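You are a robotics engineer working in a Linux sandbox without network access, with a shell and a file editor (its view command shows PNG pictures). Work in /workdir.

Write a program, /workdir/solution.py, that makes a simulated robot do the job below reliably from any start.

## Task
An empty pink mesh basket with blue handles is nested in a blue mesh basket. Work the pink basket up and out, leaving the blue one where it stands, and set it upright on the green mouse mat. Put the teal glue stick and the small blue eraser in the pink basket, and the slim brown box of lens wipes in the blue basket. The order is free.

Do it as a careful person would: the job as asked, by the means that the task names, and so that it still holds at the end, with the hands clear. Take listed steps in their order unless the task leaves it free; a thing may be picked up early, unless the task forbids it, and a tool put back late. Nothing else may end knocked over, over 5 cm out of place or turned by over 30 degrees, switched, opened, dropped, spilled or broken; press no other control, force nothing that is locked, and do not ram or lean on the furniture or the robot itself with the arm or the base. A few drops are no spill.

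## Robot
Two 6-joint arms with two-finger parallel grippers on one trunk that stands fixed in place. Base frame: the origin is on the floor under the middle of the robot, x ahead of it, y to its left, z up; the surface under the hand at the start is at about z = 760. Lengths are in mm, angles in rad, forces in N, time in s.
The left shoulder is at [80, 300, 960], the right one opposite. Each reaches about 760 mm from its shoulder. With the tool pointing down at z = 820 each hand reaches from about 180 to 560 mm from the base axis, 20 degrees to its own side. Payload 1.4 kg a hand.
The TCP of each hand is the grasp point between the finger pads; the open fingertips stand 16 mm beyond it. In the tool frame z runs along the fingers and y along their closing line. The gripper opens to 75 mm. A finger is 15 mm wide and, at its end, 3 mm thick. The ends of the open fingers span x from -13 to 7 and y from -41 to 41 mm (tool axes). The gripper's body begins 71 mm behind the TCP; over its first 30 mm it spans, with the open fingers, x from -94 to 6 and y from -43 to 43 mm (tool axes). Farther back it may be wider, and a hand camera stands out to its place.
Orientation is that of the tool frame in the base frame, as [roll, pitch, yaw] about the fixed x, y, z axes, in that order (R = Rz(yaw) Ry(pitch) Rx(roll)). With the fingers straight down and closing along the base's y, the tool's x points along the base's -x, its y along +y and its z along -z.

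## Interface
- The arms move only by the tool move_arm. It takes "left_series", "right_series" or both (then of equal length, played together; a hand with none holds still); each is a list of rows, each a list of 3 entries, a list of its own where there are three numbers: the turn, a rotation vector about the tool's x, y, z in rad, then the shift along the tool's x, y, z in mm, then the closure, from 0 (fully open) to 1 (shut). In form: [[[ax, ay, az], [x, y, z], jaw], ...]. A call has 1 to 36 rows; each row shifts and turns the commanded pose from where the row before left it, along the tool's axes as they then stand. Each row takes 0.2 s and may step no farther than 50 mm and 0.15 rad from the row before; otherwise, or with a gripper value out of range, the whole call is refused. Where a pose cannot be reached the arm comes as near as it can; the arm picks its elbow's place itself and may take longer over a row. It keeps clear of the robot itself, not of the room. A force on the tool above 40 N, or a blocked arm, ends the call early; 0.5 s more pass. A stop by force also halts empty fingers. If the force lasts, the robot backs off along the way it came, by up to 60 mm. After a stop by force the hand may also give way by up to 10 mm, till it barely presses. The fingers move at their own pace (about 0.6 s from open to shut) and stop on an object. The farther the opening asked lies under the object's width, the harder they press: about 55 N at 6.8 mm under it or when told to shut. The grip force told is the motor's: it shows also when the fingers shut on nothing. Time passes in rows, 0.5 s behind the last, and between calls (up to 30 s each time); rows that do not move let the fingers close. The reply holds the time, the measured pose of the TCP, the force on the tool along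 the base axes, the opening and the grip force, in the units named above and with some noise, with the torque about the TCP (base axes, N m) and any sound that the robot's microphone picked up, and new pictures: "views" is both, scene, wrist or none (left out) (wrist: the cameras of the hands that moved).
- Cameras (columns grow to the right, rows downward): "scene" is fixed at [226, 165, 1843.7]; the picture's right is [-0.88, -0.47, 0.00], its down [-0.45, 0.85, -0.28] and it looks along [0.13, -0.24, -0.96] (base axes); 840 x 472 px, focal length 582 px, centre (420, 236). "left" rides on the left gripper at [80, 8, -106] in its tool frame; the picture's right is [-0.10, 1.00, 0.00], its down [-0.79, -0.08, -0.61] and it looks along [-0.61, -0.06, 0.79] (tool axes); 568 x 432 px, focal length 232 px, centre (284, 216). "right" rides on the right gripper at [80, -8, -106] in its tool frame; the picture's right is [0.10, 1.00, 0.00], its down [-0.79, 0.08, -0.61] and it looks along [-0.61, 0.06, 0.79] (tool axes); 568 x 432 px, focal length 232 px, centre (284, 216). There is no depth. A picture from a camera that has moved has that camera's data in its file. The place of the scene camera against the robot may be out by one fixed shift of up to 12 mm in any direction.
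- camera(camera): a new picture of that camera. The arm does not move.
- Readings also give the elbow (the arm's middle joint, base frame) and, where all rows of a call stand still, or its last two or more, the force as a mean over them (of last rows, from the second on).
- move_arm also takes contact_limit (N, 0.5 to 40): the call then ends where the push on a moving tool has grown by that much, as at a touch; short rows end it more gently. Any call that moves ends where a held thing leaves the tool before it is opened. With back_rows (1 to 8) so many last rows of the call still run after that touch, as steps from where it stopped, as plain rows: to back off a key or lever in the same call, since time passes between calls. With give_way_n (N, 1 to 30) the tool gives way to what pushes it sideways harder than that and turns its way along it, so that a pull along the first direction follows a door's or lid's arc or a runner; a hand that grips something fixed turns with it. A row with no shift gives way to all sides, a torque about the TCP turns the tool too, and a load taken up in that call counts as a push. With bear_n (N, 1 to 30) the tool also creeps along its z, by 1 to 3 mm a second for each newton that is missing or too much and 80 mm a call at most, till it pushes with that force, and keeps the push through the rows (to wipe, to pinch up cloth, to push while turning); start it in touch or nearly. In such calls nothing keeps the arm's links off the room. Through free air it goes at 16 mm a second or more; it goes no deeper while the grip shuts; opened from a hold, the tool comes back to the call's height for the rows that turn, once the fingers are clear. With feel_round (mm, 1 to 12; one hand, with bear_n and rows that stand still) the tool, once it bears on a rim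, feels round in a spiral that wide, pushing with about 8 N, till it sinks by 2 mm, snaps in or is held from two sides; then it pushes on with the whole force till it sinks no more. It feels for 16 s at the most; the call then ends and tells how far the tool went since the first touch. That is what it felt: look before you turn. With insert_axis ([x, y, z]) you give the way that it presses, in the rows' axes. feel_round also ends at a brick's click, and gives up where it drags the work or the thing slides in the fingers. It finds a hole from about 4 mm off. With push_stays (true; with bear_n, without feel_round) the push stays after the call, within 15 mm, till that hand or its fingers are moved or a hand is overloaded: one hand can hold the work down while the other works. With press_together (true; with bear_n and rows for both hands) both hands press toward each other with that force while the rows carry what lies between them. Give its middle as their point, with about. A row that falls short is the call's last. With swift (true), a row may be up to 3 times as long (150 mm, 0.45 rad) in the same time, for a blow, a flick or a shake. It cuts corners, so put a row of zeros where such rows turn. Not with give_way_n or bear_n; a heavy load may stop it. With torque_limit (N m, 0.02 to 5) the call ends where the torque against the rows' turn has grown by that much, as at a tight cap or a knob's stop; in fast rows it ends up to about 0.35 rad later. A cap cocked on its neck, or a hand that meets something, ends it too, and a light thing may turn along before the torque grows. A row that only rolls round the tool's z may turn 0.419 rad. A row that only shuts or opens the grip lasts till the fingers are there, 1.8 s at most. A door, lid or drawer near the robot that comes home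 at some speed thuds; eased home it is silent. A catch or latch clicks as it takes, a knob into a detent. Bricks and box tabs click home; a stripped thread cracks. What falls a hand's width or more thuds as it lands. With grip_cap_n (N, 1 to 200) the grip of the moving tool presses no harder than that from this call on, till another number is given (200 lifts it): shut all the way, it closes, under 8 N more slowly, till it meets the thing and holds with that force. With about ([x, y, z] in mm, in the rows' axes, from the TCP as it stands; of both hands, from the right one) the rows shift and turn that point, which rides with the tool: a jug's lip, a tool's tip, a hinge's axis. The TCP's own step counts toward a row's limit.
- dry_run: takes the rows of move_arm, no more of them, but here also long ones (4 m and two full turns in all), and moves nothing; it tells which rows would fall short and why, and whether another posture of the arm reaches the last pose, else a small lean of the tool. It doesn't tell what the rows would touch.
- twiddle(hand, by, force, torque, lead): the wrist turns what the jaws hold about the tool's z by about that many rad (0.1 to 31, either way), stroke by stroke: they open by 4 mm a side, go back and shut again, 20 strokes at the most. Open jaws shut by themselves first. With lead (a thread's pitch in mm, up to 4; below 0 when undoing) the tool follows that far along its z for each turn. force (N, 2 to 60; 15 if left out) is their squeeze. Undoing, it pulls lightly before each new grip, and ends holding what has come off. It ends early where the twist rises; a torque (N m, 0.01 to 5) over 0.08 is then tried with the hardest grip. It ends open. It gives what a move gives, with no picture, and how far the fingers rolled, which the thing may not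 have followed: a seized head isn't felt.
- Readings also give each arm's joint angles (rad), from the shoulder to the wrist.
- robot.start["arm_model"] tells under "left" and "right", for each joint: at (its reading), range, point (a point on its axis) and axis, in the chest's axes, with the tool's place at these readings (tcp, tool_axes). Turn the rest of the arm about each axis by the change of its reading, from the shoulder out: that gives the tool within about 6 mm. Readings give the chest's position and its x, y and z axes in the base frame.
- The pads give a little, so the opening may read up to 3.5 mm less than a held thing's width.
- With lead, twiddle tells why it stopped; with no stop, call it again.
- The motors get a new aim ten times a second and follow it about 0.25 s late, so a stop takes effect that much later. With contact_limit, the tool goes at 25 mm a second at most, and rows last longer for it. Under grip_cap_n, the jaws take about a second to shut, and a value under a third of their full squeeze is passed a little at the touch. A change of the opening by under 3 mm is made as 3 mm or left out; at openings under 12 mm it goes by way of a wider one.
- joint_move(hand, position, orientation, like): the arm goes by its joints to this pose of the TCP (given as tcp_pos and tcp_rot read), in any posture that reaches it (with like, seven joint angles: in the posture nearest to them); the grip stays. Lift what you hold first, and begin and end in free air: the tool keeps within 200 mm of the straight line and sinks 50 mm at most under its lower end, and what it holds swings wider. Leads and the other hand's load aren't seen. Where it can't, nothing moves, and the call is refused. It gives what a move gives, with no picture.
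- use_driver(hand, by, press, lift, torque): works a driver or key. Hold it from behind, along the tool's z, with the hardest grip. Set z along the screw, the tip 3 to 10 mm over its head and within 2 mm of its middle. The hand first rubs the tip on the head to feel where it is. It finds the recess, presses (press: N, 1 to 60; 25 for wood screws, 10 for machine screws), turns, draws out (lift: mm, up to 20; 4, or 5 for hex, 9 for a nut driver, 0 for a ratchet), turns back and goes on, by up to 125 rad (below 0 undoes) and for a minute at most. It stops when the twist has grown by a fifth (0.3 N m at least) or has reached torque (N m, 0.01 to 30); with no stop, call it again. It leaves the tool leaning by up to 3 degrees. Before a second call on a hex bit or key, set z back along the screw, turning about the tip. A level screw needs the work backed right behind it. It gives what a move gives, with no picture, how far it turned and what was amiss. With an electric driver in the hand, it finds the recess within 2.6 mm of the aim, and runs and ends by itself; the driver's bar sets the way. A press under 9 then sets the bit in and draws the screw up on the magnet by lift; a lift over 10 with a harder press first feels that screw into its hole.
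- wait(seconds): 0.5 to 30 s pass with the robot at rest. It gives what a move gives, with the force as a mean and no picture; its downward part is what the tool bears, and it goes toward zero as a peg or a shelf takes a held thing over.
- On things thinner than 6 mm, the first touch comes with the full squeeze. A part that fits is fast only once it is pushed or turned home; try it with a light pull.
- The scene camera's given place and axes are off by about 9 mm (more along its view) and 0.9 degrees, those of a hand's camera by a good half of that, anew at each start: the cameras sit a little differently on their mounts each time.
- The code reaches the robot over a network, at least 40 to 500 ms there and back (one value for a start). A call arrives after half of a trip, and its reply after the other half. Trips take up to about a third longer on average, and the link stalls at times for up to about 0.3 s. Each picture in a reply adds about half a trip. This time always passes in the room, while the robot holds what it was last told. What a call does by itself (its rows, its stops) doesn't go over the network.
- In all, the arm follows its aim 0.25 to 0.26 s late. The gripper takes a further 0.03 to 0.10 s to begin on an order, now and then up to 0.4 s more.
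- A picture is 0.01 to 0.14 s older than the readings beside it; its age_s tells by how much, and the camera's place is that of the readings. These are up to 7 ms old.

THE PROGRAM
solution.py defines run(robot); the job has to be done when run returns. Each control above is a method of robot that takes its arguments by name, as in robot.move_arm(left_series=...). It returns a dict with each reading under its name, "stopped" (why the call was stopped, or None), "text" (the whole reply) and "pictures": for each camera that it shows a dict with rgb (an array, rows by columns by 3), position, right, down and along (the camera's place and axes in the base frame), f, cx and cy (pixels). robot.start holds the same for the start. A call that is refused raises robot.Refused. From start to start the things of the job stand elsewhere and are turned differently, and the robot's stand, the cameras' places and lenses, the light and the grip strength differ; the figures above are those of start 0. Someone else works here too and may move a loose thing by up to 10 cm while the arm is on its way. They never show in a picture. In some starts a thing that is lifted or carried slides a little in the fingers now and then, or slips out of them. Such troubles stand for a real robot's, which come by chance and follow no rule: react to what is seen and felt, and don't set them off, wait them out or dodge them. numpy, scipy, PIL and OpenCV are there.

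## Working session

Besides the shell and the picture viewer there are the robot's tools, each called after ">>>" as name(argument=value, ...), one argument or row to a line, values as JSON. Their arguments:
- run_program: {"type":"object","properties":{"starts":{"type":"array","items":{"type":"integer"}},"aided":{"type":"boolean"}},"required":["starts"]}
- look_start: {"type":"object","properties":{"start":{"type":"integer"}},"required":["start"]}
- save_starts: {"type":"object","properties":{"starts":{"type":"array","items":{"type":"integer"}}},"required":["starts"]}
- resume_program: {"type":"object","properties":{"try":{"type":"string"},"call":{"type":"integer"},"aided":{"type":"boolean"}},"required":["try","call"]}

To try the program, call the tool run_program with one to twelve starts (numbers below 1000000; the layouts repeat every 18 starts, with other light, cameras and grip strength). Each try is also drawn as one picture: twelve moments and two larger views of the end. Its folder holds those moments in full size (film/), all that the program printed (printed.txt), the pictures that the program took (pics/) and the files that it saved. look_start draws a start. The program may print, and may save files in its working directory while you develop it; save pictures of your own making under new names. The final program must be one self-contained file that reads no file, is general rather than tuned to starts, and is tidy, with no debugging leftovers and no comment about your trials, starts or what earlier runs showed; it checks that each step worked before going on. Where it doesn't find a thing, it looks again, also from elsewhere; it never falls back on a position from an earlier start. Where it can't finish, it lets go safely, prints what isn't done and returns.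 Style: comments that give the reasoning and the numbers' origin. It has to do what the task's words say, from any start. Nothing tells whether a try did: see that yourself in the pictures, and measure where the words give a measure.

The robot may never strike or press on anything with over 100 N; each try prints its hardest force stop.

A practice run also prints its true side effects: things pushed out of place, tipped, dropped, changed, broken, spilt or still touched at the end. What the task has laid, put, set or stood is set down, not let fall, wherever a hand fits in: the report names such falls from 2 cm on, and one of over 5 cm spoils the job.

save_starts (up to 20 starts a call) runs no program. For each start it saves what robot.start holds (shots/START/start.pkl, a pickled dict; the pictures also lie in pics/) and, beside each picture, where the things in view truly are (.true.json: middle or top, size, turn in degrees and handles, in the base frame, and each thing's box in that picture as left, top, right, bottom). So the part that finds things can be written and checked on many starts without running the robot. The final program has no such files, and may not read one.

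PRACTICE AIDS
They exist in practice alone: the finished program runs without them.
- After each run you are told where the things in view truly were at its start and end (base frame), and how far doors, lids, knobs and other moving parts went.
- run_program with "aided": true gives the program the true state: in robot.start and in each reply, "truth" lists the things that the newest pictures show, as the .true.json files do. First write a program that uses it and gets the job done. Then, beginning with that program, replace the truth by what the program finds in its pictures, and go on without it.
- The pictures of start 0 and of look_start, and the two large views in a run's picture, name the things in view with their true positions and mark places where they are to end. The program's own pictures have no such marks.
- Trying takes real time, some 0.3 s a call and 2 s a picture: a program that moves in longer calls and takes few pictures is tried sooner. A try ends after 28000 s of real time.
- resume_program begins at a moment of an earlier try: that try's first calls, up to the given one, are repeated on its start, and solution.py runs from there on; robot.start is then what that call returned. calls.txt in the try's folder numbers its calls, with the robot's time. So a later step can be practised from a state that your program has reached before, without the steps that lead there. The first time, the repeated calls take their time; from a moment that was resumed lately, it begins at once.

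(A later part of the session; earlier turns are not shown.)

>>> run_program(
  starts=[12,13,14,15,16,17],
  aided=true,
)

```text
start 12: the program ran to its end; ended at 232 s after 106 calls; force stops 0; side effects: none; picture: runs/011_start12/film.png
truly, at the start (base frame, mm): pink basket middle [490.0, 50.0, 839.0], turned -90.0 degrees; green mouse mat top [509.0, -237.0, 762.0], turned -88.0 degrees; glue stick middle [428.0, -66.0, 808.0], turned -171.0 degrees; pink basket top [490.0, 50.0, 803.0], turned -90.0 degrees; blue eraser middle [371.0, -177.0, 768.0], turned 67.0 degrees; lens wipes box middle [414.0, 247.0, 768.0], turned -44.0 degrees; blue basket top [490.0, 50.0, 763.0], turned -90.0 degrees; green mouse mat middle [540.0, -230.0, 761.0], turned -90.0 degrees; pink basket left handle middle [490.0, 111.0, 881.0], turned to -0.0 degrees (shut 0.0, open 100.0); blue basket left handle middle [490.0, 111.0, 842.0], turned to -0.0 degrees (shut 0.0, open 100.0); blue basket middle [490.0, 50.0, 799.0], turned -90.0 degrees; pink basket right handle middle [490.0, -11.0, 881.0], turned to -0.0 degrees (shut 0.0, open 100.0); blue basket right handle middle [490.0, -11.0, 842.0], turned to -0.0 degrees (shut 0.0, open 100.0); blue butterfly claw hair clip jaw middle [685.0, 322.0, 781.0], turned to -0.0 degrees (shut 0.0, open 52.0); blue butterfly claw hair clip middle [685.0, 322.0, 767.0], turned -115.0 degrees; black claw hair clip jaw middle [698.0, 244.0, 774.0], turned to -0.0 degrees (shut 0.0, open 52.0)
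truly, at the end (base frame, mm): pink basket middle [518.0, -230.0, 802.0], turned -90.0 degrees; green mouse mat top [509.0, -237.0, 762.0], turned -88.0 degrees; glue stick middle [508.0, -203.0, 814.0], turned 177.0 degrees; pink basket top [518.0, -230.0, 765.0], turned -90.0 degrees; blue eraser middle [520.0, -245.0, 773.0], turned 89.0 degrees; lens wipes box middle [489.0, 50.0, 771.0], turned -90.0 degrees; blue basket top [490.0, 48.0, 763.0], turned -90.0 degrees; pink basket right handle middle [517.0, -291.0, 844.0], turned to -0.0 degrees (shut 0.0, open 100.0)
truly, parts that move: pink basket left handle turns from 0 (shut) to 100 (open) degrees: -0 at the start, -0 to -0 on the way, -0 at the end; blue basket left handle turns from 0 (shut) to 100 (open) degrees: -0 at the start, -0 to -0 on the way, -0 at the end; pink basket right handle turns from 0 (shut) to 100 (open) degrees: -0 at the start, -0 to -0 on the way, -0 at the end; blue basket right handle turns from 0 (shut) to 100 (open) degrees: -0 at the start, -0 to -0 on the way, -0 at the end; blue butterfly claw hair clip jaw turns from 0 (shut) to 52 (open) degrees: -0 at the start, -0 to -0 on the way, -0 at the end; black claw hair clip jaw turns from 0 (shut) to 52 (open) degrees: -0 at the start, -0 to -0 on the way, -0 at the end; pink plush hair clip jaw turns from 0 (shut) to 24 (open) degrees: -0 at the start, -0 to -0 on the way, -0 at the end; cream spotted bow hair clip jaw turns from 0 (shut) to 24 (open) degrees: -0 at the start, -0 to -0 on the way, -0 at the end

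start 13: the program ran to its end; ended at 264 s after 120 calls; force stops 0; side effects: none; picture: runs/011_start13/film.png
truly, at the start (base frame, mm): pink basket middle [490.0, 50.0, 839.0], turned -90.0 degrees; green mouse mat top [509.0, -237.0, 762.0], turned -88.0 degrees; glue stick middle [363.0, -61.0, 808.0], turned -74.0 degrees; pink basket top [490.0, 50.0, 803.0], turned -90.0 degrees; blue eraser middle [389.0, -194.0, 768.0], turned 67.0 degrees; lens wipes box middle [515.0, 296.0, 768.0], turned -96.0 degrees; blue basket top [490.0, 50.0, 763.0], turned -90.0 degrees; green mouse mat middle [540.0, -230.0, 761.0], turned -90.0 degrees; pink basket left handle middle [490.0, 111.0, 881.0], turned to -0.0 degrees (shut 0.0, open 100.0); blue basket left handle middle [490.0, 111.0, 842.0], turned to -0.0 degrees (shut 0.0, open 100.0); blue basket middle [490.0, 50.0, 799.0], turned -90.0 degrees; pink basket right handle middle [490.0, -11.0, 881.0], turned to -0.0 degrees (shut 0.0, open 100.0); blue basket right handle middle [490.0, -11.0, 842.0], turned to -0.0 degrees (shut 0.0, open 100.0); blue butterfly claw hair clip jaw middle [685.0, 322.0, 781.0], turned to -0.0 degrees (shut 0.0, open 52.0); blue butterfly claw hair clip middle [685.0, 322.0, 767.0], turned -115.0 degrees; blue bow hair clip middle [674.0, 174.0, 767.0], turned -32.0 degrees
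truly, at the end (base frame, mm): pink basket middle [516.0, -229.0, 802.0], turned -90.0 degrees; green mouse mat top [509.0, -237.0, 762.0], turned -88.0 degrees; glue stick middle [505.0, -254.0, 814.0], turned -74.0 degrees; pink basket top [516.0, -229.0, 765.0], turned -90.0 degrees; blue eraser middle [519.0, -210.0, 773.0], turned 90.0 degrees; lens wipes box middle [491.0, 57.0, 771.0], turned 90.0 degrees; blue basket top [490.0, 50.0, 763.0], turned -90.0 degrees
truly, parts that move: pink basket left handle turns from 0 (shut) to 100 (open) degrees: -0 at the start, -0 to -0 on the way, -0 at the end; blue basket left handle turns from 0 (shut) to 100 (open) degrees: -0 at the start, -0 to -0 on the way, -0 at the end; pink basket right handle turns from 0 (shut) to 100 (open) degrees: -0 at the start, -0 to -0 on the way, -0 at the end; blue basket right handle turns from 0 (shut) to 100 (open) degrees: -0 at the start, -0 to -0 on the way, -0 at the end; blue butterfly claw hair clip jaw turns from 0 (shut) to 52 (open) degrees: -0 at the start, -0 to -0 on the way, -0 at the end; black claw hair clip jaw turns from 0 (shut) to 52 (open) degrees: -0 at the start, -0 to -0 on the way, -0 at the end; pink plush hair clip jaw turns from 0 (shut) to 24 (open) degrees: -0 at the start, -0 to -0 on the way, -0 at the end; silver bow hair clip jaw turns from 0 (shut) to 24 (open) degrees: -0 at the start, -0 to -0 on the way, -0 at the end
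Setback: the fingers did not close on the eraser.

start 14: the program ran to its end; ended at 227 s after 105 calls; force stops 0; side effects: none; picture: runs/011_start14/film.png
truly, at the start (base frame, mm): pink basket middle [440.0, 50.0, 839.0], turned -90.0 degrees; green mouse mat top [459.0, -237.0, 762.0], turned -88.0 degrees; glue stick middle [364.0, -174.0, 808.0], turned -25.0 degrees; pink basket top [440.0, 50.0, 803.0], turned -90.0 degrees; blue eraser middle [304.0, -135.0, 768.0], turned -4.0 degrees; lens wipes box middle [401.0, 335.0, 768.0], turned -109.0 degrees; blue basket top [440.0, 50.0, 763.0], turned -90.0 degrees; green mouse mat middle [490.0, -230.0, 761.0], turned -90.0 degrees; pink basket left handle middle [440.0, 111.0, 881.0], turned to -0.0 degrees (shut 0.0, open 100.0); blue basket left handle middle [440.0, 111.0, 842.0], turned to -0.0 degrees (shut 0.0, open 100.0); blue butterfly claw hair clip jaw middle [635.0, 322.0, 781.0], turned to -0.0 degrees (shut 0.0, open 52.0); blue butterfly claw hair clip middle [635.0, 322.0, 767.0], turned -115.0 degrees; blue basket middle [440.0, 50.0, 799.0], turned -90.0 degrees; black claw hair clip jaw middle [648.0, 244.0, 774.0], turned to -0.0 degrees (shut 0.0, open 52.0); black claw hair clip middle [646.0, 244.0, 765.0], turned -70.0 degrees; blue bow hair clip middle [624.0, 174.0, 767.0], turned -32.0 degrees
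truly, at the end (base frame, mm): pink basket middle [478.0, -229.0, 802.0], turned -90.0 degrees; green mouse mat top [459.0, -237.0, 762.0], turned -88.0 degrees; glue stick middle [465.0, -200.0, 814.0], turned -44.0 degrees; pink basket top [478.0, -229.0, 765.0], turned -90.0 degrees; blue eraser middle [487.0, -256.0, 773.0], turned 0.0 degrees; lens wipes box middle [441.0, 49.0, 771.0], turned 89.0 degrees; blue basket top [440.0, 47.0, 763.0], turned -91.0 degrees; pink basket right handle middle [477.0, -289.0, 844.0], turned to -0.0 degrees (shut 0.0, open 100.0)
truly, parts that move: pink basket left handle turns from 0 (shut) to 100 (open) degrees: -0 at the start, -0 to -0 on the way, -0 at the end; blue basket left handle turns from 0 (shut) to 100 (open) degrees: -0 at the start, -0 to -0 on the way, -0 at the end; blue butterfly claw hair clip jaw turns from 0 (shut) to 52 (open) degrees: -0 at the start, -0 to -0 on the way, -0 at the end; black claw hair clip jaw turns from 0 (shut) to 52 (open) degrees: -0 at the start, -0 to -0 on the way, -0 at the end; blue bow hair clip jaw turns from 0 (shut) to 24 (open) degrees: -0 at the start, -0 to -0 on the way, -0 at the end; pink basket right handle turns from 0 (shut) to 100 (open) degrees: -0 at the start, -0 to -0 on the way, -0 at the end; blue basket right handle turns from 0 (shut) to 100 (open) degrees: -0 at the start, -0 to -0 on the way, -0 at the end; cream spotted bow hair clip jaw turns from 0 (shut) to 24 (open) degrees: -0 at the start, -0 to -0 on the way, -0 at the end

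start 15: the program ran to its end; ended at 184 s after 89 calls; force stops 0; side effects: none; picture: runs/011_start15/film.png
truly, at the start (base frame, mm): pink basket middle [540.0, 50.0, 839.0], turned -90.0 degrees; green mouse mat top [559.0, -237.0, 762.0], turned -88.0 degrees; glue stick middle [448.0, -46.0, 808.0], turned 1.0 degrees; pink basket top [540.0, 50.0, 803.0], turned -90.0 degrees; blue eraser middle [432.0, -243.0, 768.0], turned 144.0 degrees; lens wipes box middle [472.0, 235.0, 768.0], turned -154.0 degrees; blue basket top [540.0, 50.0, 763.0], turned -90.0 degrees; pink basket left handle middle [540.0, 111.0, 881.0], turned to -0.0 degrees (shut 0.0, open 100.0); green mouse mat middle [590.0, -230.0, 761.0], turned -90.0 degrees; blue basket left handle middle [540.0, 111.0, 842.0], turned to -0.0 degrees (shut 0.0, open 100.0); blue basket middle [540.0, 50.0, 799.0], turned -90.0 degrees; pink basket right handle middle [540.0, -11.0, 881.0], turned to -0.0 degrees (shut 0.0, open 100.0); blue basket right handle middle [540.0, -11.0, 842.0], turned to -0.0 degrees (shut 0.0, open 100.0); blue butterfly claw hair clip jaw middle [735.0, 322.0, 781.0], turned to -0.0 degrees (shut 0.0, open 52.0); blue butterfly claw hair clip middle [735.0, 322.0, 767.0], turned -115.0 degrees; blue bow hair clip middle [724.0, 174.0, 767.0], turned -32.0 degrees
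truly, at the end (base frame, mm): pink basket middle [574.0, -228.0, 802.0], turned -91.0 degrees; green mouse mat top [559.0, -237.0, 762.0], turned -88.0 degrees; glue stick middle [560.0, -204.0, 814.0], turned -10.0 degrees; pink basket top [574.0, -228.0, 765.0], turned -91.0 degrees; blue eraser middle [577.0, -251.0, 773.0], turned 88.0 degrees; lens wipes box middle [488.0, 164.0, 768.0], turned -161.0 degrees; blue basket top [538.0, 45.0, 763.0], turned -90.0 degrees
truly, parts that move: pink basket left handle turns from 0 (shut) to 100 (open) degrees: -0 at the start, -0 to -0 on the way, -0 at the end; blue basket left handle turns from 0 (shut) to 100 (open) degrees: -0 at the start, -0 to -0 on the way, -0 at the end; pink basket right handle turns from 0 (shut) to 100 (open) degrees: -0 at the start, -0 to -0 on the way, -0 at the end; blue basket right handle turns from 0 (shut) to 100 (open) degrees: -0 at the start, -0 to -0 on the way, -0 at the end; blue butterfly claw hair clip jaw turns from 0 (shut) to 52 (open) degrees: -0 at the start, -0 to -0 on the way, -0 at the end; black claw hair clip jaw turns from 0 (shut) to 52 (open) degrees: -0 at the start, -0 to -0 on the way, -0 at the end; cream spotted bow hair clip jaw turns from 0 (shut) to 24 (open) degrees: -0 at the start, -0 to -0 on the way, -0 at the end; pink plush hair clip jaw turns from 0 (shut) to 24 (open) degrees: -0 at the start, -0 to -0 on the way, -0 at the end
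Setback: things lie otherwise than planned round the box of lens wipes.
Setback: things lie otherwise than planned round the box of lens wipes.
Setback: no grip was found for the box of lens wipes.
Setback: no grip was found for the box of lens wipes.
Setback: no grip was found for the box of lens wipes.
Setback: no grip was found for the box of lens wipes.
Not done: the box of lens wipes is not known to be on or in the blue basket.

start 16: the program ran to its end; ended at 233 s after 109 calls; force stops 0; side effects: none; picture: runs/011_start16/film.png
truly, at the start (base frame, mm): pink basket middle [490.0, 100.0, 839.0], turned -90.0 degrees; green mouse mat top [509.0, -187.0, 762.0], turned -88.0 degrees; glue stick middle [355.0, 59.0, 808.0], turned -40.0 degrees; pink basket top [490.0, 100.0, 803.0], turned -90.0 degrees; blue eraser middle [399.0, -123.0, 768.0], turned 122.0 degrees; lens wipes box middle [462.0, 254.0, 768.0], turned 100.0 degrees; blue basket top [490.0, 100.0, 763.0], turned -90.0 degrees; pink basket left handle middle [490.0, 161.0, 881.0], turned to -0.0 degrees (shut 0.0, open 100.0); blue basket left handle middle [490.0, 161.0, 842.0], turned to -0.0 degrees (shut 0.0, open 100.0); green mouse mat middle [540.0, -180.0, 761.0], turned -90.0 degrees; blue basket middle [490.0, 100.0, 799.0], turned -90.0 degrees; pink basket right handle middle [490.0, 39.0, 881.0], turned to -0.0 degrees (shut 0.0, open 100.0); blue basket right handle middle [490.0, 39.0, 842.0], turned to -0.0 degrees (shut 0.0, open 100.0); blue bow hair clip middle [674.0, 224.0, 767.0], turned -32.0 degrees; blue butterfly claw hair clip jaw middle [685.0, 372.0, 781.0], turned to -0.0 degrees (shut 0.0, open 52.0); blue butterfly claw hair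 clip middle [685.0, 372.0, 767.0], turned -115.0 degrees
truly, at the end (base frame, mm): pink basket middle [524.0, -179.0, 802.0], turned -90.0 degrees; green mouse mat top [509.0, -187.0, 762.0], turned -88.0 degrees; glue stick middle [509.0, -218.0, 814.0], turned -65.0 degrees; pink basket top [524.0, -179.0, 765.0], turned -90.0 degrees; blue eraser middle [526.0, -173.0, 773.0], turned 180.0 degrees; lens wipes box middle [488.0, 95.0, 771.0], turned 89.0 degrees; blue basket top [489.0, 96.0, 763.0], turned -90.0 degrees
truly, parts that move: pink basket left handle turns from 0 (shut) to 100 (open) degrees: -0 at the start, -0 to -0 on the way, -0 at the end; blue basket left handle turns from 0 (shut) to 100 (open) degrees: -0 at the start, -0 to -0 on the way, -0 at the end; pink basket right handle turns from 0 (shut) to 100 (open) degrees: -0 at the start, -0 to -0 on the way, -0 at the end; blue basket right handle turns from 0 (shut) to 100 (open) degrees: -0 at the start, -0 to -0 on the way, -0 at the end; blue butterfly claw hair clip jaw turns from 0 (shut) to 52 (open) degrees: -0 at the start, -0 to -0 on the way, -0 at the end; black claw hair clip jaw turns from 0 (shut) to 52 (open) degrees: -0 at the start, -0 to -0 on the way, -0 at the end; cream spotted bow hair clip jaw turns from 0 (shut) to 24 (open) degrees: -0 at the start, -0 to -0 on the way, -0 at the end; pink plush hair clip jaw turns from 0 (shut) to 24 (open) degrees: -0 at the start, -0 to -0 on the way, -0 at the end

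start 17: the program ran to its end; ended at 249 s after 106 calls; force stops 0; side effects: none; picture: runs/011_start17/film.png
truly, at the start (base frame, mm): pink basket middle [490.0, 0.0, 839.0], turned -90.0 degrees; green mouse mat top [509.0, -287.0, 762.0], turned -88.0 degrees; glue stick middle [418.0, -207.0, 808.0], turned -141.0 degrees; pink basket top [490.0, 0.0, 803.0], turned -90.0 degrees; blue eraser middle [411.0, -287.0, 768.0], turned -163.0 degrees; lens wipes box middle [443.0, 255.0, 768.0], turned -154.0 degrees; blue basket top [490.0, 0.0, 763.0], turned -90.0 degrees; green mouse mat middle [540.0, -280.0, 761.0], turned -90.0 degrees; pink basket right handle middle [490.0, -61.0, 881.0], turned to -0.0 degrees (shut 0.0, open 100.0); pink basket left handle middle [490.0, 61.0, 881.0], turned to -0.0 degrees (shut 0.0, open 100.0); blue basket right handle middle [490.0, -61.0, 842.0], turned to -0.0 degrees (shut 0.0, open 100.0); blue basket left handle middle [490.0, 61.0, 842.0], turned to -0.0 degrees (shut 0.0, open 100.0); blue butterfly claw hair clip jaw middle [685.0, 272.0, 781.0], turned to -0.0 degrees (shut 0.0, open 52.0); blue butterfly claw hair clip middle [685.0, 272.0, 767.0], turned -115.0 degrees; blue basket middle [490.0, 0.0, 799.0], turned -90.0 degrees; black claw hair clip jaw middle [698.0, 194.0, 774.0], turned to -0.0 degrees (shut 0.0, open 52.0)
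truly, at the end (base frame, mm): pink basket middle [539.0, -281.0, 802.0], turned -90.0 degrees; green mouse mat top [509.0, -287.0, 762.0], turned -88.0 degrees; glue stick middle [530.0, -304.0, 814.0], turned -131.0 degrees; pink basket top [539.0, -281.0, 765.0], turned -90.0 degrees; blue eraser middle [528.0, -259.0, 773.0], turned -90.0 degrees; lens wipes box middle [488.0, -1.0, 771.0], turned 90.0 degrees; blue basket top [489.0, -1.0, 763.0], turned -90.0 degrees; pink basket right handle middle [539.0, -342.0, 844.0], turned to -0.0 degrees (shut 0.0, open 100.0)
truly, parts that move: pink basket right handle turns from 0 (shut) to 100 (open) degrees: -0 at the start, -0 to -0 on the way, -0 at the end; pink basket left handle turns from 0 (shut) to 100 (open) degrees: -0 at the start, -0 to -0 on the way, -0 at the end; blue basket right handle turns from 0 (shut) to 100 (open) degrees: -0 at the start, -0 to -0 on the way, -0 at the end; blue basket left handle turns from 0 (shut) to 100 (open) degrees: -0 at the start, -0 to -0 on the way, -0 at the end; blue butterfly claw hair clip jaw turns from 0 (shut) to 52 (open) degrees: -0 at the start, -0 to -0 on the way, -0 at the end; black claw hair clip jaw turns from 0 (shut) to 52 (open) degrees: -0 at the start, -0 to -0 on the way, -0 at the end; pink plush hair clip jaw turns from 0 (shut) to 24 (open) degrees: -0 at the start, -0 to -0 on the way, -0 at the end; silver bow hair clip jaw turns from 0 (shut) to 24 (open) degrees: -0 at the start, -0 to -0 on the way, -0 at the end
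```

```bash
cd /workdir && ls && ls dev && cat runs/011_start15/dev.txt | head -150
```

```text
dev
dev_bak1
dev_bak2
off
pics
runs
shots
solution.py
start0
tab.py
S.pkl
build.sh
data.py
e1.py
e2.py
e3.py
ed.py
hooks.py
lib0.py
mont.py
p1_geom.py
p2_arm.py
p3_see.py
p4_job.py
p5_run.py
replay.py
t1.py
t10.py
t11.py
t12.py
t13.py
t14.py
t15.py
t16.py
t17.py
t18.py
t19.py
t2.py
t20.py
t21.py
t22.py
t3.py
t30.py
t31.py
t32.py
t33.py
t34.py
t35.py
t36.py
t4.py
t5.py
t6.py
t7.py
t8.py
t8b.py
t9.py
vis0.py
wrap.py
  [2s #1] r 5r  tool [ 397.2 -299.   919.7] open 75.0 F [-0.7, 0.1, -3.5]  
  [6s #2] r 20r  tool [ 200.  -595.5  936.2] open 75.0 F [2.3, -2.9, 1.7]  
  [8s #3] l 5r  tool [398.  298.4 918.8] open 75.0 F [0.4, -0.4, -2.6]  
  [13s #4] l 21r  tool [197.6 596.8 936.7] open 75.0 F [2.6, 3.7, 1.0]  
  V1 scene: gree q0.99/1.0 [ 610 -225  760]; blue q0.93/1.0 [561  58 760]; box  q0.88/1.0 e[23 11 0]-0d; eras q0.88/1.0 e[18 5 0]-0d; glue q0.87/1.0 e[19 7 0] 
MOVE pink basket
  PLAN blue basket 6.5 r [553 -21 874] h-1 p28 r13 | 5.5 r [551 -20 873] h-1 p36 r13
  [22s #6] r 33r  tool [512.7 -30.6 959.7] open 75.0 F [-5.4, -4.7, -1.1]  
  [24s #7] r 3r  tool [512.5 -31.3 959.3] open 48.0 F [-4.4, -3.7, -2.4]  
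      fit green mouse mat q 0.91 maha 36.7 [ -5.7  -8.5 -47.6] [-2.6  7.4  0.6] [-115.8   15.7] 1.5
  V2 right: gree q0.97/0.5 e[-3 -1 -1]0d; blue q0.84/0.9 e[-5 0 0]1d; box  q0.90/0.7 e[-4 3 0]0d; glue q0.34/0.5 NO 
  [26s #9] r 5r  tool [524.  -30.2 918.5] open 48.0 F [-7.3, -3.5, 0.2]  
  V3 right: gree q0.99/0.5 e[-3 -2 -1]-0d; blue q0.80/0.7 e[-5 -1 0]0d; box  q0.81/0.6 e[-4 2 0]1d; glue q0.01/0.7 NO 
  descend: want [528 -29 874] h0 p28 r13 off [-4.4  0.1 45.4] [-0.5  0.6  0. ]
  [29s #11] r 6r  tool [529.  -30.4 894.3] open 48.0 F [3.5, 2.3, 1.6]  
  [31s #12] r 7r  tool [527.7 -28.5 874.8] open 48.0 F [2.0, 0.0, 3.9]  
  at grip: want [528 -29 874] h0 p28 r13 off [-0.5  0.8  1. ] [-0.1 -0.3 -0. ]
  X4 pink bask [540  50 839] y-90 t0; glue stic [448 -46 808] y1 t0; blue eras [ 432 -243  768] y144 t0; lens wipe [472 235 768] y-154 t0; blue bask [540  50 799] y-90 t0 
  [34s #14] r 3r g tool [527.6 -28.5 871.7] open 3.0 F [-0.1, 0.0, 1.0]  
  [41s #15] r 33r  tool [525.1 -29.3 953.5] open 3.0 F [-8.2, -5.0, -3.9]  
  [42s #16] r 2r  tool [524.7 -29.2 955. ] open 3.0 F [8.4, 4.9, 2.0]  
  V5 right: gree q0.99/0.5 e[-3 -1 -1]-0d; blue q0.93/0.3 e[-4 2 0]1d; box  q0.76/0.6 e[-4 3 0]1d 
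  lifted: want [528 -29 874] h0 p28 r13 off [-3.1  0.4 80.2] [-0.6  0.3 -0.4]
  X6 pink bask [537  48 923] y-90 t1; glue stic [448 -46 808] y1 t0; blue eras [ 432 -243  768] y144 t0; lens wipe [472 235 768] y-154 t0; blue bask [538  45 799] y-90 t0 held e[-5 1 -2]0d tilt1
  place: want [ 555 -308  833] h-0 p28 r13 off [-30.1 279.6 120.5] [-0.6  0.3  0.2]
  [47s #19] r 16r  tool [ 555.8 -309.3  950.2] open 2.7 F [7.0, 0.4, 0.6]  
  [48s #20] r 2r  tool [ 554.5 -307.7  952.2] open 2.7 F [-3.5, 0.7, -3.8]  
  V7 right: gree q0.99/0.4 e[ 0 -1 -1]1d; blue q0.77/0.3 [535  47 760] 
  place: want [ 559 -310  833] h1 p28 r13 off [ -5.1  -1.5 118. ] [ 0.9 -0.1 -0.2]
  [49s #22] r 2r  tool [ 561.1 -308.9  956.9] open 2.7 F [-12.3, 1.6, -4.1]  
  [51s #23] r 9r  tool [ 558.5 -309.5  915.4] open 2.7 F [-3.2, 0.0, -0.4]  
  [54s #24] r 8r  tool [ 559.  -308.8  887.7] open 2.7 F [1.4, -0.9, 2.2]  
  [56s #25] r 8r  tool [ 559.3 -308.7  851. ] open 2.7 F [-0.4, 0.5, 1.6]  
  [58s #26] r 7r  tool [ 560.3 -310.   830.2] open 2.7 F [-1.5, -0.1, 2.2]  
  down: want [ 559 -310  833] h1 p28 r13 off [ 1.1 -0.4 -3.2] [ 0.1  0.1 -0.2]
  X8 pink bask [ 573 -228  805] y-91 t3; glue stic [448 -46 808] y1 t0; blue eras [ 432 -243  768] y144 t0; lens wipe [472 235 768] y-154 t0 held e[-6 -4 -7]1d tilt3
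  [59s #28] r 3r  tool [ 561.5 -310.2  830.3] open 39.6 F [-0.3, 0.0, 2.4]  
  [63s #29] r 14r  tool [ 561.2 -309.5  898.2] open 39.6 F [-0.1, -0.1, -2.5]  
  V9 right: pink q0.75/1.0 e[-4 -4 0]0d 
MOVE eraser
  PLAN eraser -7.2 r [ 438 -251  784] h54 p30 r-9 | -7.8 r [ 444 -243  784] h54 p30 r-9
  [69s #31] r 21r  tool [ 404.8 -286.   906.3] open 39.6 F [7.0, 0.1, 0.2]  
  [70s #32] r 3r  tool [ 404.5 -285.   905.7] open 48.6 F [1.4, -0.5, 0.2]  
  V10 right: gree q0.98/0.7 e[-3 -1 -1]0d; pink q0.71/0.8 e[-2 0 0]0d; eras q0.81/1.0 e[-1 1 0]0d 
  [73s #34] r 9r  tool [ 416.9 -256.9  828. ] open 48.6 F [-0.7, -1.8, 3.7]  
  V11 right: eras q0.88/0.9 e[-1 1 0]0d 
  descend: want [ 418 -255  784] h54 p30 r-9 off [-1.9 -2.5 45.8] [ 0.2 -0.   0.1]
  [75s #36] r 4r  tool [ 419.6 -254.5  806. ] open 48.6 F [0.1, -1.3, 3.0]  
  [76s #37] r 6r  tool [ 417.8 -254.7  784.5] open 48.6 F [0.4, -0.5, 1.5]  
  at grip: want [ 418 -255  784] h54 p30 r-9 off [-0.6  0.5  0.1] [0.1 0.4 0. ]
  X12 pink bask [ 574 -228  802] y-91 t0; glue stic [448 -46 808] y1 t0; blue eras [ 432 -243  768] y144 t0; lens wipe [472 235 768] y-154 t0; blue bask [538  45 799] y-90 t0 
  [80s #39] r 3r g tool [ 417.4 -255.   783.6] open 26.1 F [-0.5, -0.5, 1.7]  
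  [86s #40] r 28r  tool [ 417.4 -256.   907.2] open 25.8 F [0.1, -0.2, -2.6]  
  lifted: want [ 418 -255  784] h54 p30 r-9 off [ -1.1  -0.8 122.7] [-0.3  0.3 -0.4]
  X13 pink bask [ 574 -228  802] y-91 t0; glue stic [448 -46 808] y1 t0; blue eras [ 432 -243  888] y144 t4; lens wipe [472 235 768] y-154 t0; blue bask [538  45 799] y-90 t0 held e[-2 1 3]-0d tilt4
  place: want [ 562 -248  789] h-1 p30 r-9 off [-144.3   -8.2  118.5] [-0.1  0.4 54.7]
  [92s #42] r 26r  tool [ 562.2 -246.3  906.5] open 25.5 F [-10.4, -3.3, -2.1]  
  [93s #43] r 2r  tool [ 563.6 -249.   907.4] open 25.5 F [5.5, 0.6, -0.1]  
    load eraser q 0.85 [-0.2 -0.4  3.6] [ 0.7 -0.2 -1.7] tilt 1 e[ 0 -3 -1]0d tilt6
  V14 right: pink q0.88/0.9 e[-3 -1 0]-0d 
  place: want [ 558 -248  792] h-2 p30 r-8 off [  8.3   1.5 114.3] [-1.2  0.5  1.7]
  [94s #45] r 3r  tool [ 557.1 -246.2  905.3] open 25.5 F [6.0, 1.4, 0.2]  
  [97s #46] r 8r  tool [ 558.6 -248.7  880.9] open 25.5 F [0.4, 0.7, 1.6]  
  [99s #47] r 9r  tool [ 558.2 -247.4  841. ] open 25.5 F [-0.3, 0.4, 1.0]  
  [101s #48] r 8r  tool [ 558.6 -248.   808.8] open 25.5 F [0.0, 0.4, 1.6]  
  [103s #49] r 7r  tool [ 559.2 -247.5  788.2] open 25.5 F [1.4, -0.3, 2.0]  
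  down: want [ 558 -248  792] h-2 p30 r-8 off [ 1.1  0.5 -3.5] [ 0.3 -0.2  0.1]
  X15 pink bask [ 574 -228  802] y-91 t0; glue stic [448 -46 808] y1 t0; blue eras [ 577 -250  774] y88 t5; lens wipe [472 235 768] y-154 t0; blue bask [538  45 799] y-90 t0 held e[ 3 -1 -4]1d tilt5
  [105s #51] r 3r  tool [ 559.2 -247.1  787.9] open 33.6 F [0.0, 0.1, 1.7]  
  [109s #52] r 18r  tool [ 559.1 -244.3  896.4] open 33.6 F [-0.6, -0.2, -2.9]  
  V16 right: pink q0.84/1.0 e[-3 0 0]-0d; eras q0.94/0.6 e[-2 0 0]0d 
MOVE glue stick
  PLAN glue stick 9.7 r [445 -47 843] h30 p30 r-0 | 9.7 r [446 -49 843] h45 p30 r-0
  [117s #54] r 16r  tool [402.5 -70.9 931. ] open 33.6 F [4.2, 2.8, 0.5]  
  [118s #55] r 3r  tool [402.1 -71.  930.5] open 45.6 F [3.9, 2.7, 1.4]  
  V17 right: gree q0.98/0.4 e[-4 0 -1]-0d; blue q0.89/0.7 e[-2 2 0]0d; pink q0.72/0.6 e[-3 0 0]-1d; box  q0.72/1.0 e[-2 6 0]-0d; glue q0.93/1.0 e[-2 2 0] 
  [120s #57] r 7r  tool [438.5 -48.4 886.9] open 45.6 F [-3.7, -2.8, 0.5]  
  V18 right: gree q0.99/0.4 e[-4 0 -1]-0d; blue q0.83/0.6 e[-2 1 0]0d; pink q0.66/0.6 e[-3 0 0]-1d; glue q0.88/1.0 e[-2 2 0] 
  descend: want [439 -48 843] h32 p30 r0 off [-1.5  2.4 46.3] [ 0.   0.2 -0.7]
  [123s #59] r 7r  tool [439.1 -47.2 867.3] open 45.6 F [-0.9, 1.0, 1.2]  
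  [125s #60] r 7r  tool [439.2 -48.7 842.1] open 45.6 F [-0.2, 0.5, 3.9]  
  at grip: want [439 -48 843] h32 p30 r0 off [ 0.2 -0.3 -0.8] [ 0.  -0.1 -0.1]
  X19 pink bask [ 574 -228  802] y-91 t0; glue stic [448 -46 808] y1 t0; blue eras [ 577 -251  773] y88 t0; lens wipe [472 235 768] y-154 t0; blue bask [538  45 799] y-90 t0 
  [128s #62] r 3r g tool [439.5 -49.1 840.6] open 24.0 F [-1.7, -1.3, 1.9]  
  [134s #63] r 28r  tool [438.6 -50.5 960.1] open 24.0 F [0.3, -0.4, -2.5]  
  lifted: want [439 -48 843] h32 p30 r0 off [ -0.3  -2.1 117.2] [-0.2  0.1 -0.2]
  X20 pink bask [ 574 -228  802] y-91 t0; glue stic [448 -49 925] y1 t1; blue eras [ 577 -251  773] y88 t0; lens wipe [472 235 768] y-154 t0; blue bask [538  45 799] y-90 t0 held e[-3 2 3] tilt1
  place: want [ 549 -208  846] h21 p30 r-0 off [-110.1  157.6  114.4] [-0.2  0.1 10.7]
  [137s #65] r 12r  tool [ 549.6 -206.4  966.7] open 24.0 F [-0.9, 0.9, -0.4]  
  [138s #66] r 2r  tool [ 548.  -205.9  959.1] open 24.0 F [-9.0, -2.7, -3.4]  
    load glue stick q 0.90 [ 0.1 -0.9 -0.7] [-0.2 -0.4  0.1] tilt 1 e[-4 0 0] tilt1
  V21 right: blue q0.84/0.9 e[-3 1 0]-0d; pink q0.86/0.6 e[-4 0 0]-1d; eras q0.93/0.7 e[-3 0 0]-0d 
  place: want [ 548 -207  845] h21 p30 r-0 off [  3.4   1.3 114.3] [ 1.1  0.2 -0.1]
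  [139s #68] r 2r  tool [ 548.1 -208.9  961.2] open 24.0 F [11.9, 1.8, 2.6]  
  [141s #69] r 7r  tool [ 549.  -208.4  930.1] open 24.0 F [7.9, 1.2, 0.5]  
  [144s #70] r 8r  tool [ 547.2 -205.   895.1] open 24.0 F [-6.8, -1.5, -0.3]  
  [146s #71] r 8r  tool [ 548.  -208.7  863.9] open 24.0 F [0.3, 0.5, 2.1]  
  [148s #72] r 8r  tool [ 551.9 -204.4  844.1] open 24.0 F [-0.9, -1.2, 3.4]  
  [149s #73] r 1r  tool [ 551.8 -205.   844.4] open 24.0 F [-0.3, 0.2, 1.1]  
  down: want [ 548 -207  845] h21 p30 r-0 off [ 4.1  2.1 -0.8] [ 0.2 -0.6  0. ]
  X22 pink bask [ 574 -228  802] y-91 t0; glue stic [ 560 -204  814] y-10 t0; blue eras [ 577 -251  773] y88 t0; lens wipe [472 235 768] y-154 t0; blue bask [538  45 799] y-90 t0 held e[-1 1 -1]
  [150s #75] r 3r  tool [ 551.6 -205.   844.1] open 38.1 F [0.3, 0.0, 1.1]  
  [153s #76] r 11r  tool [ 549.2 -204.   899.1] open 38.1 F [0.5, 0.0, -2.6]  
  V23 right: blue q0.74/0.8 e[-3 2 0]-0d; pink q0.82/0.8 e[-4 0 0]-1d; eras q0.93/0.6 e[-3 0 0]0d; glue q0.81/1.0 e[-3 0 0] 
MOVE box of lens wipes
  PLAN box of lens wipes 0.2 l [464 238 780] h26 p22 r0 | -1.8 l [466 239 780] h26 p15 r-0
  [160s #78] r 28r  tool [ 196.2 -596.2  938.5] open 38.1 F [1.6, -1.2, -0.4]  
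  [165s #79] l 22r  tool [427.6 220.9 894.5] open 75.0 F [1.3, 0.1, 1.5]  
  [167s #80] l 3r  tool [426.6 221.1 892.7] open 57.9 F [-2.9, 1.0, 0.3]  
  V24 left: blue q0.79/0.7 e[-2 1 0]-0d; box  q0.85/1.0 e[-2 2 0]-0d 
  [170s #82] l 10r  tool [467.  234.7 831.1] open 57.9 F [-0.6, 0.2, -0.4]  
  V25 left: blue q0.91/0.5 e[-3 2 0]0d; box  q0.79/0.9 e[-1 3 0]-0d 
SETBACK things lie otherwise than planned round the box of lens wipes
MOVE box of lens wipes
  PLAN box of lens wipes -15.8 l [478 181 785] h19 p22 r-9 | -18.0 l [476 180 785] h19 p30 r-9
  [173s #84] l 10r  tool [465.  233.3 898.9] open 57.9 F [-0.4, -0.1, -2.6]  
  [176s #85] l 11r  tool [437.9 176.2 905.6] open 57.9 F [4.4, -0.8, 0.0]  
  [177s #86] l 3r  tool [437.8 176.  905.4] open 57.9 F [4.0, -1.6, 0.9]  
      fit box of lens wipes q 0.76 maha 114.0 [-3.6  5.4  6.2] [0.7 0.3 0.3] [ 0.6 -6.6] 0.8
  V26 left: blue q0.85/0.9 e[-3 2 0]-0d; box  q0.86/0.9 e[-2 2 0]-0d 
SETBACK things lie otherwise than planned round the box of lens wipes
MOVE box of lens wipes
  PLAN box of lens wipes 
  PLAN box of lens wipes 
  PLAN box of lens wipes 
SETBACK no grip was found for the box of lens wipes
MOVE box of lens wipes
  PLAN box of lens wipes 
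  PLAN box of lens wipes 
  PLAN box of lens wipes 
SETBACK no grip was found for the box of lens wipes
MOVE box of lens wipes
  PLAN box of lens wipes 
  PLAN box of lens wipes 
  PLAN box of lens wipes 
SETBACK no grip was found for the box of lens wipes
MOVE box of lens wipes
  PLAN box of lens wipes 
  PLAN box of lens wipes 
  PLAN box of lens wipes 
SETBACK no grip was found for the box of lens wipes
  [184s #88] l 26r  tool [198.2 596.  934.6] open 57.9 F [1.0, 0.8, -1.5]  
  V27 scene: gree q0.97/0.8 [ 585 -229  760]; blue q0.95/1.0 [535  47 760]; pink q0.93/1.0 e[-4 0 0]-1d; box  q0.85/1.0 e[-1 3 0]-1d; eras q1.00/0.7 e[-3 0 0]0d; glue q0.96/1.0 e[-3 0 0] 
END 184.1 cpu 15.334946783
```

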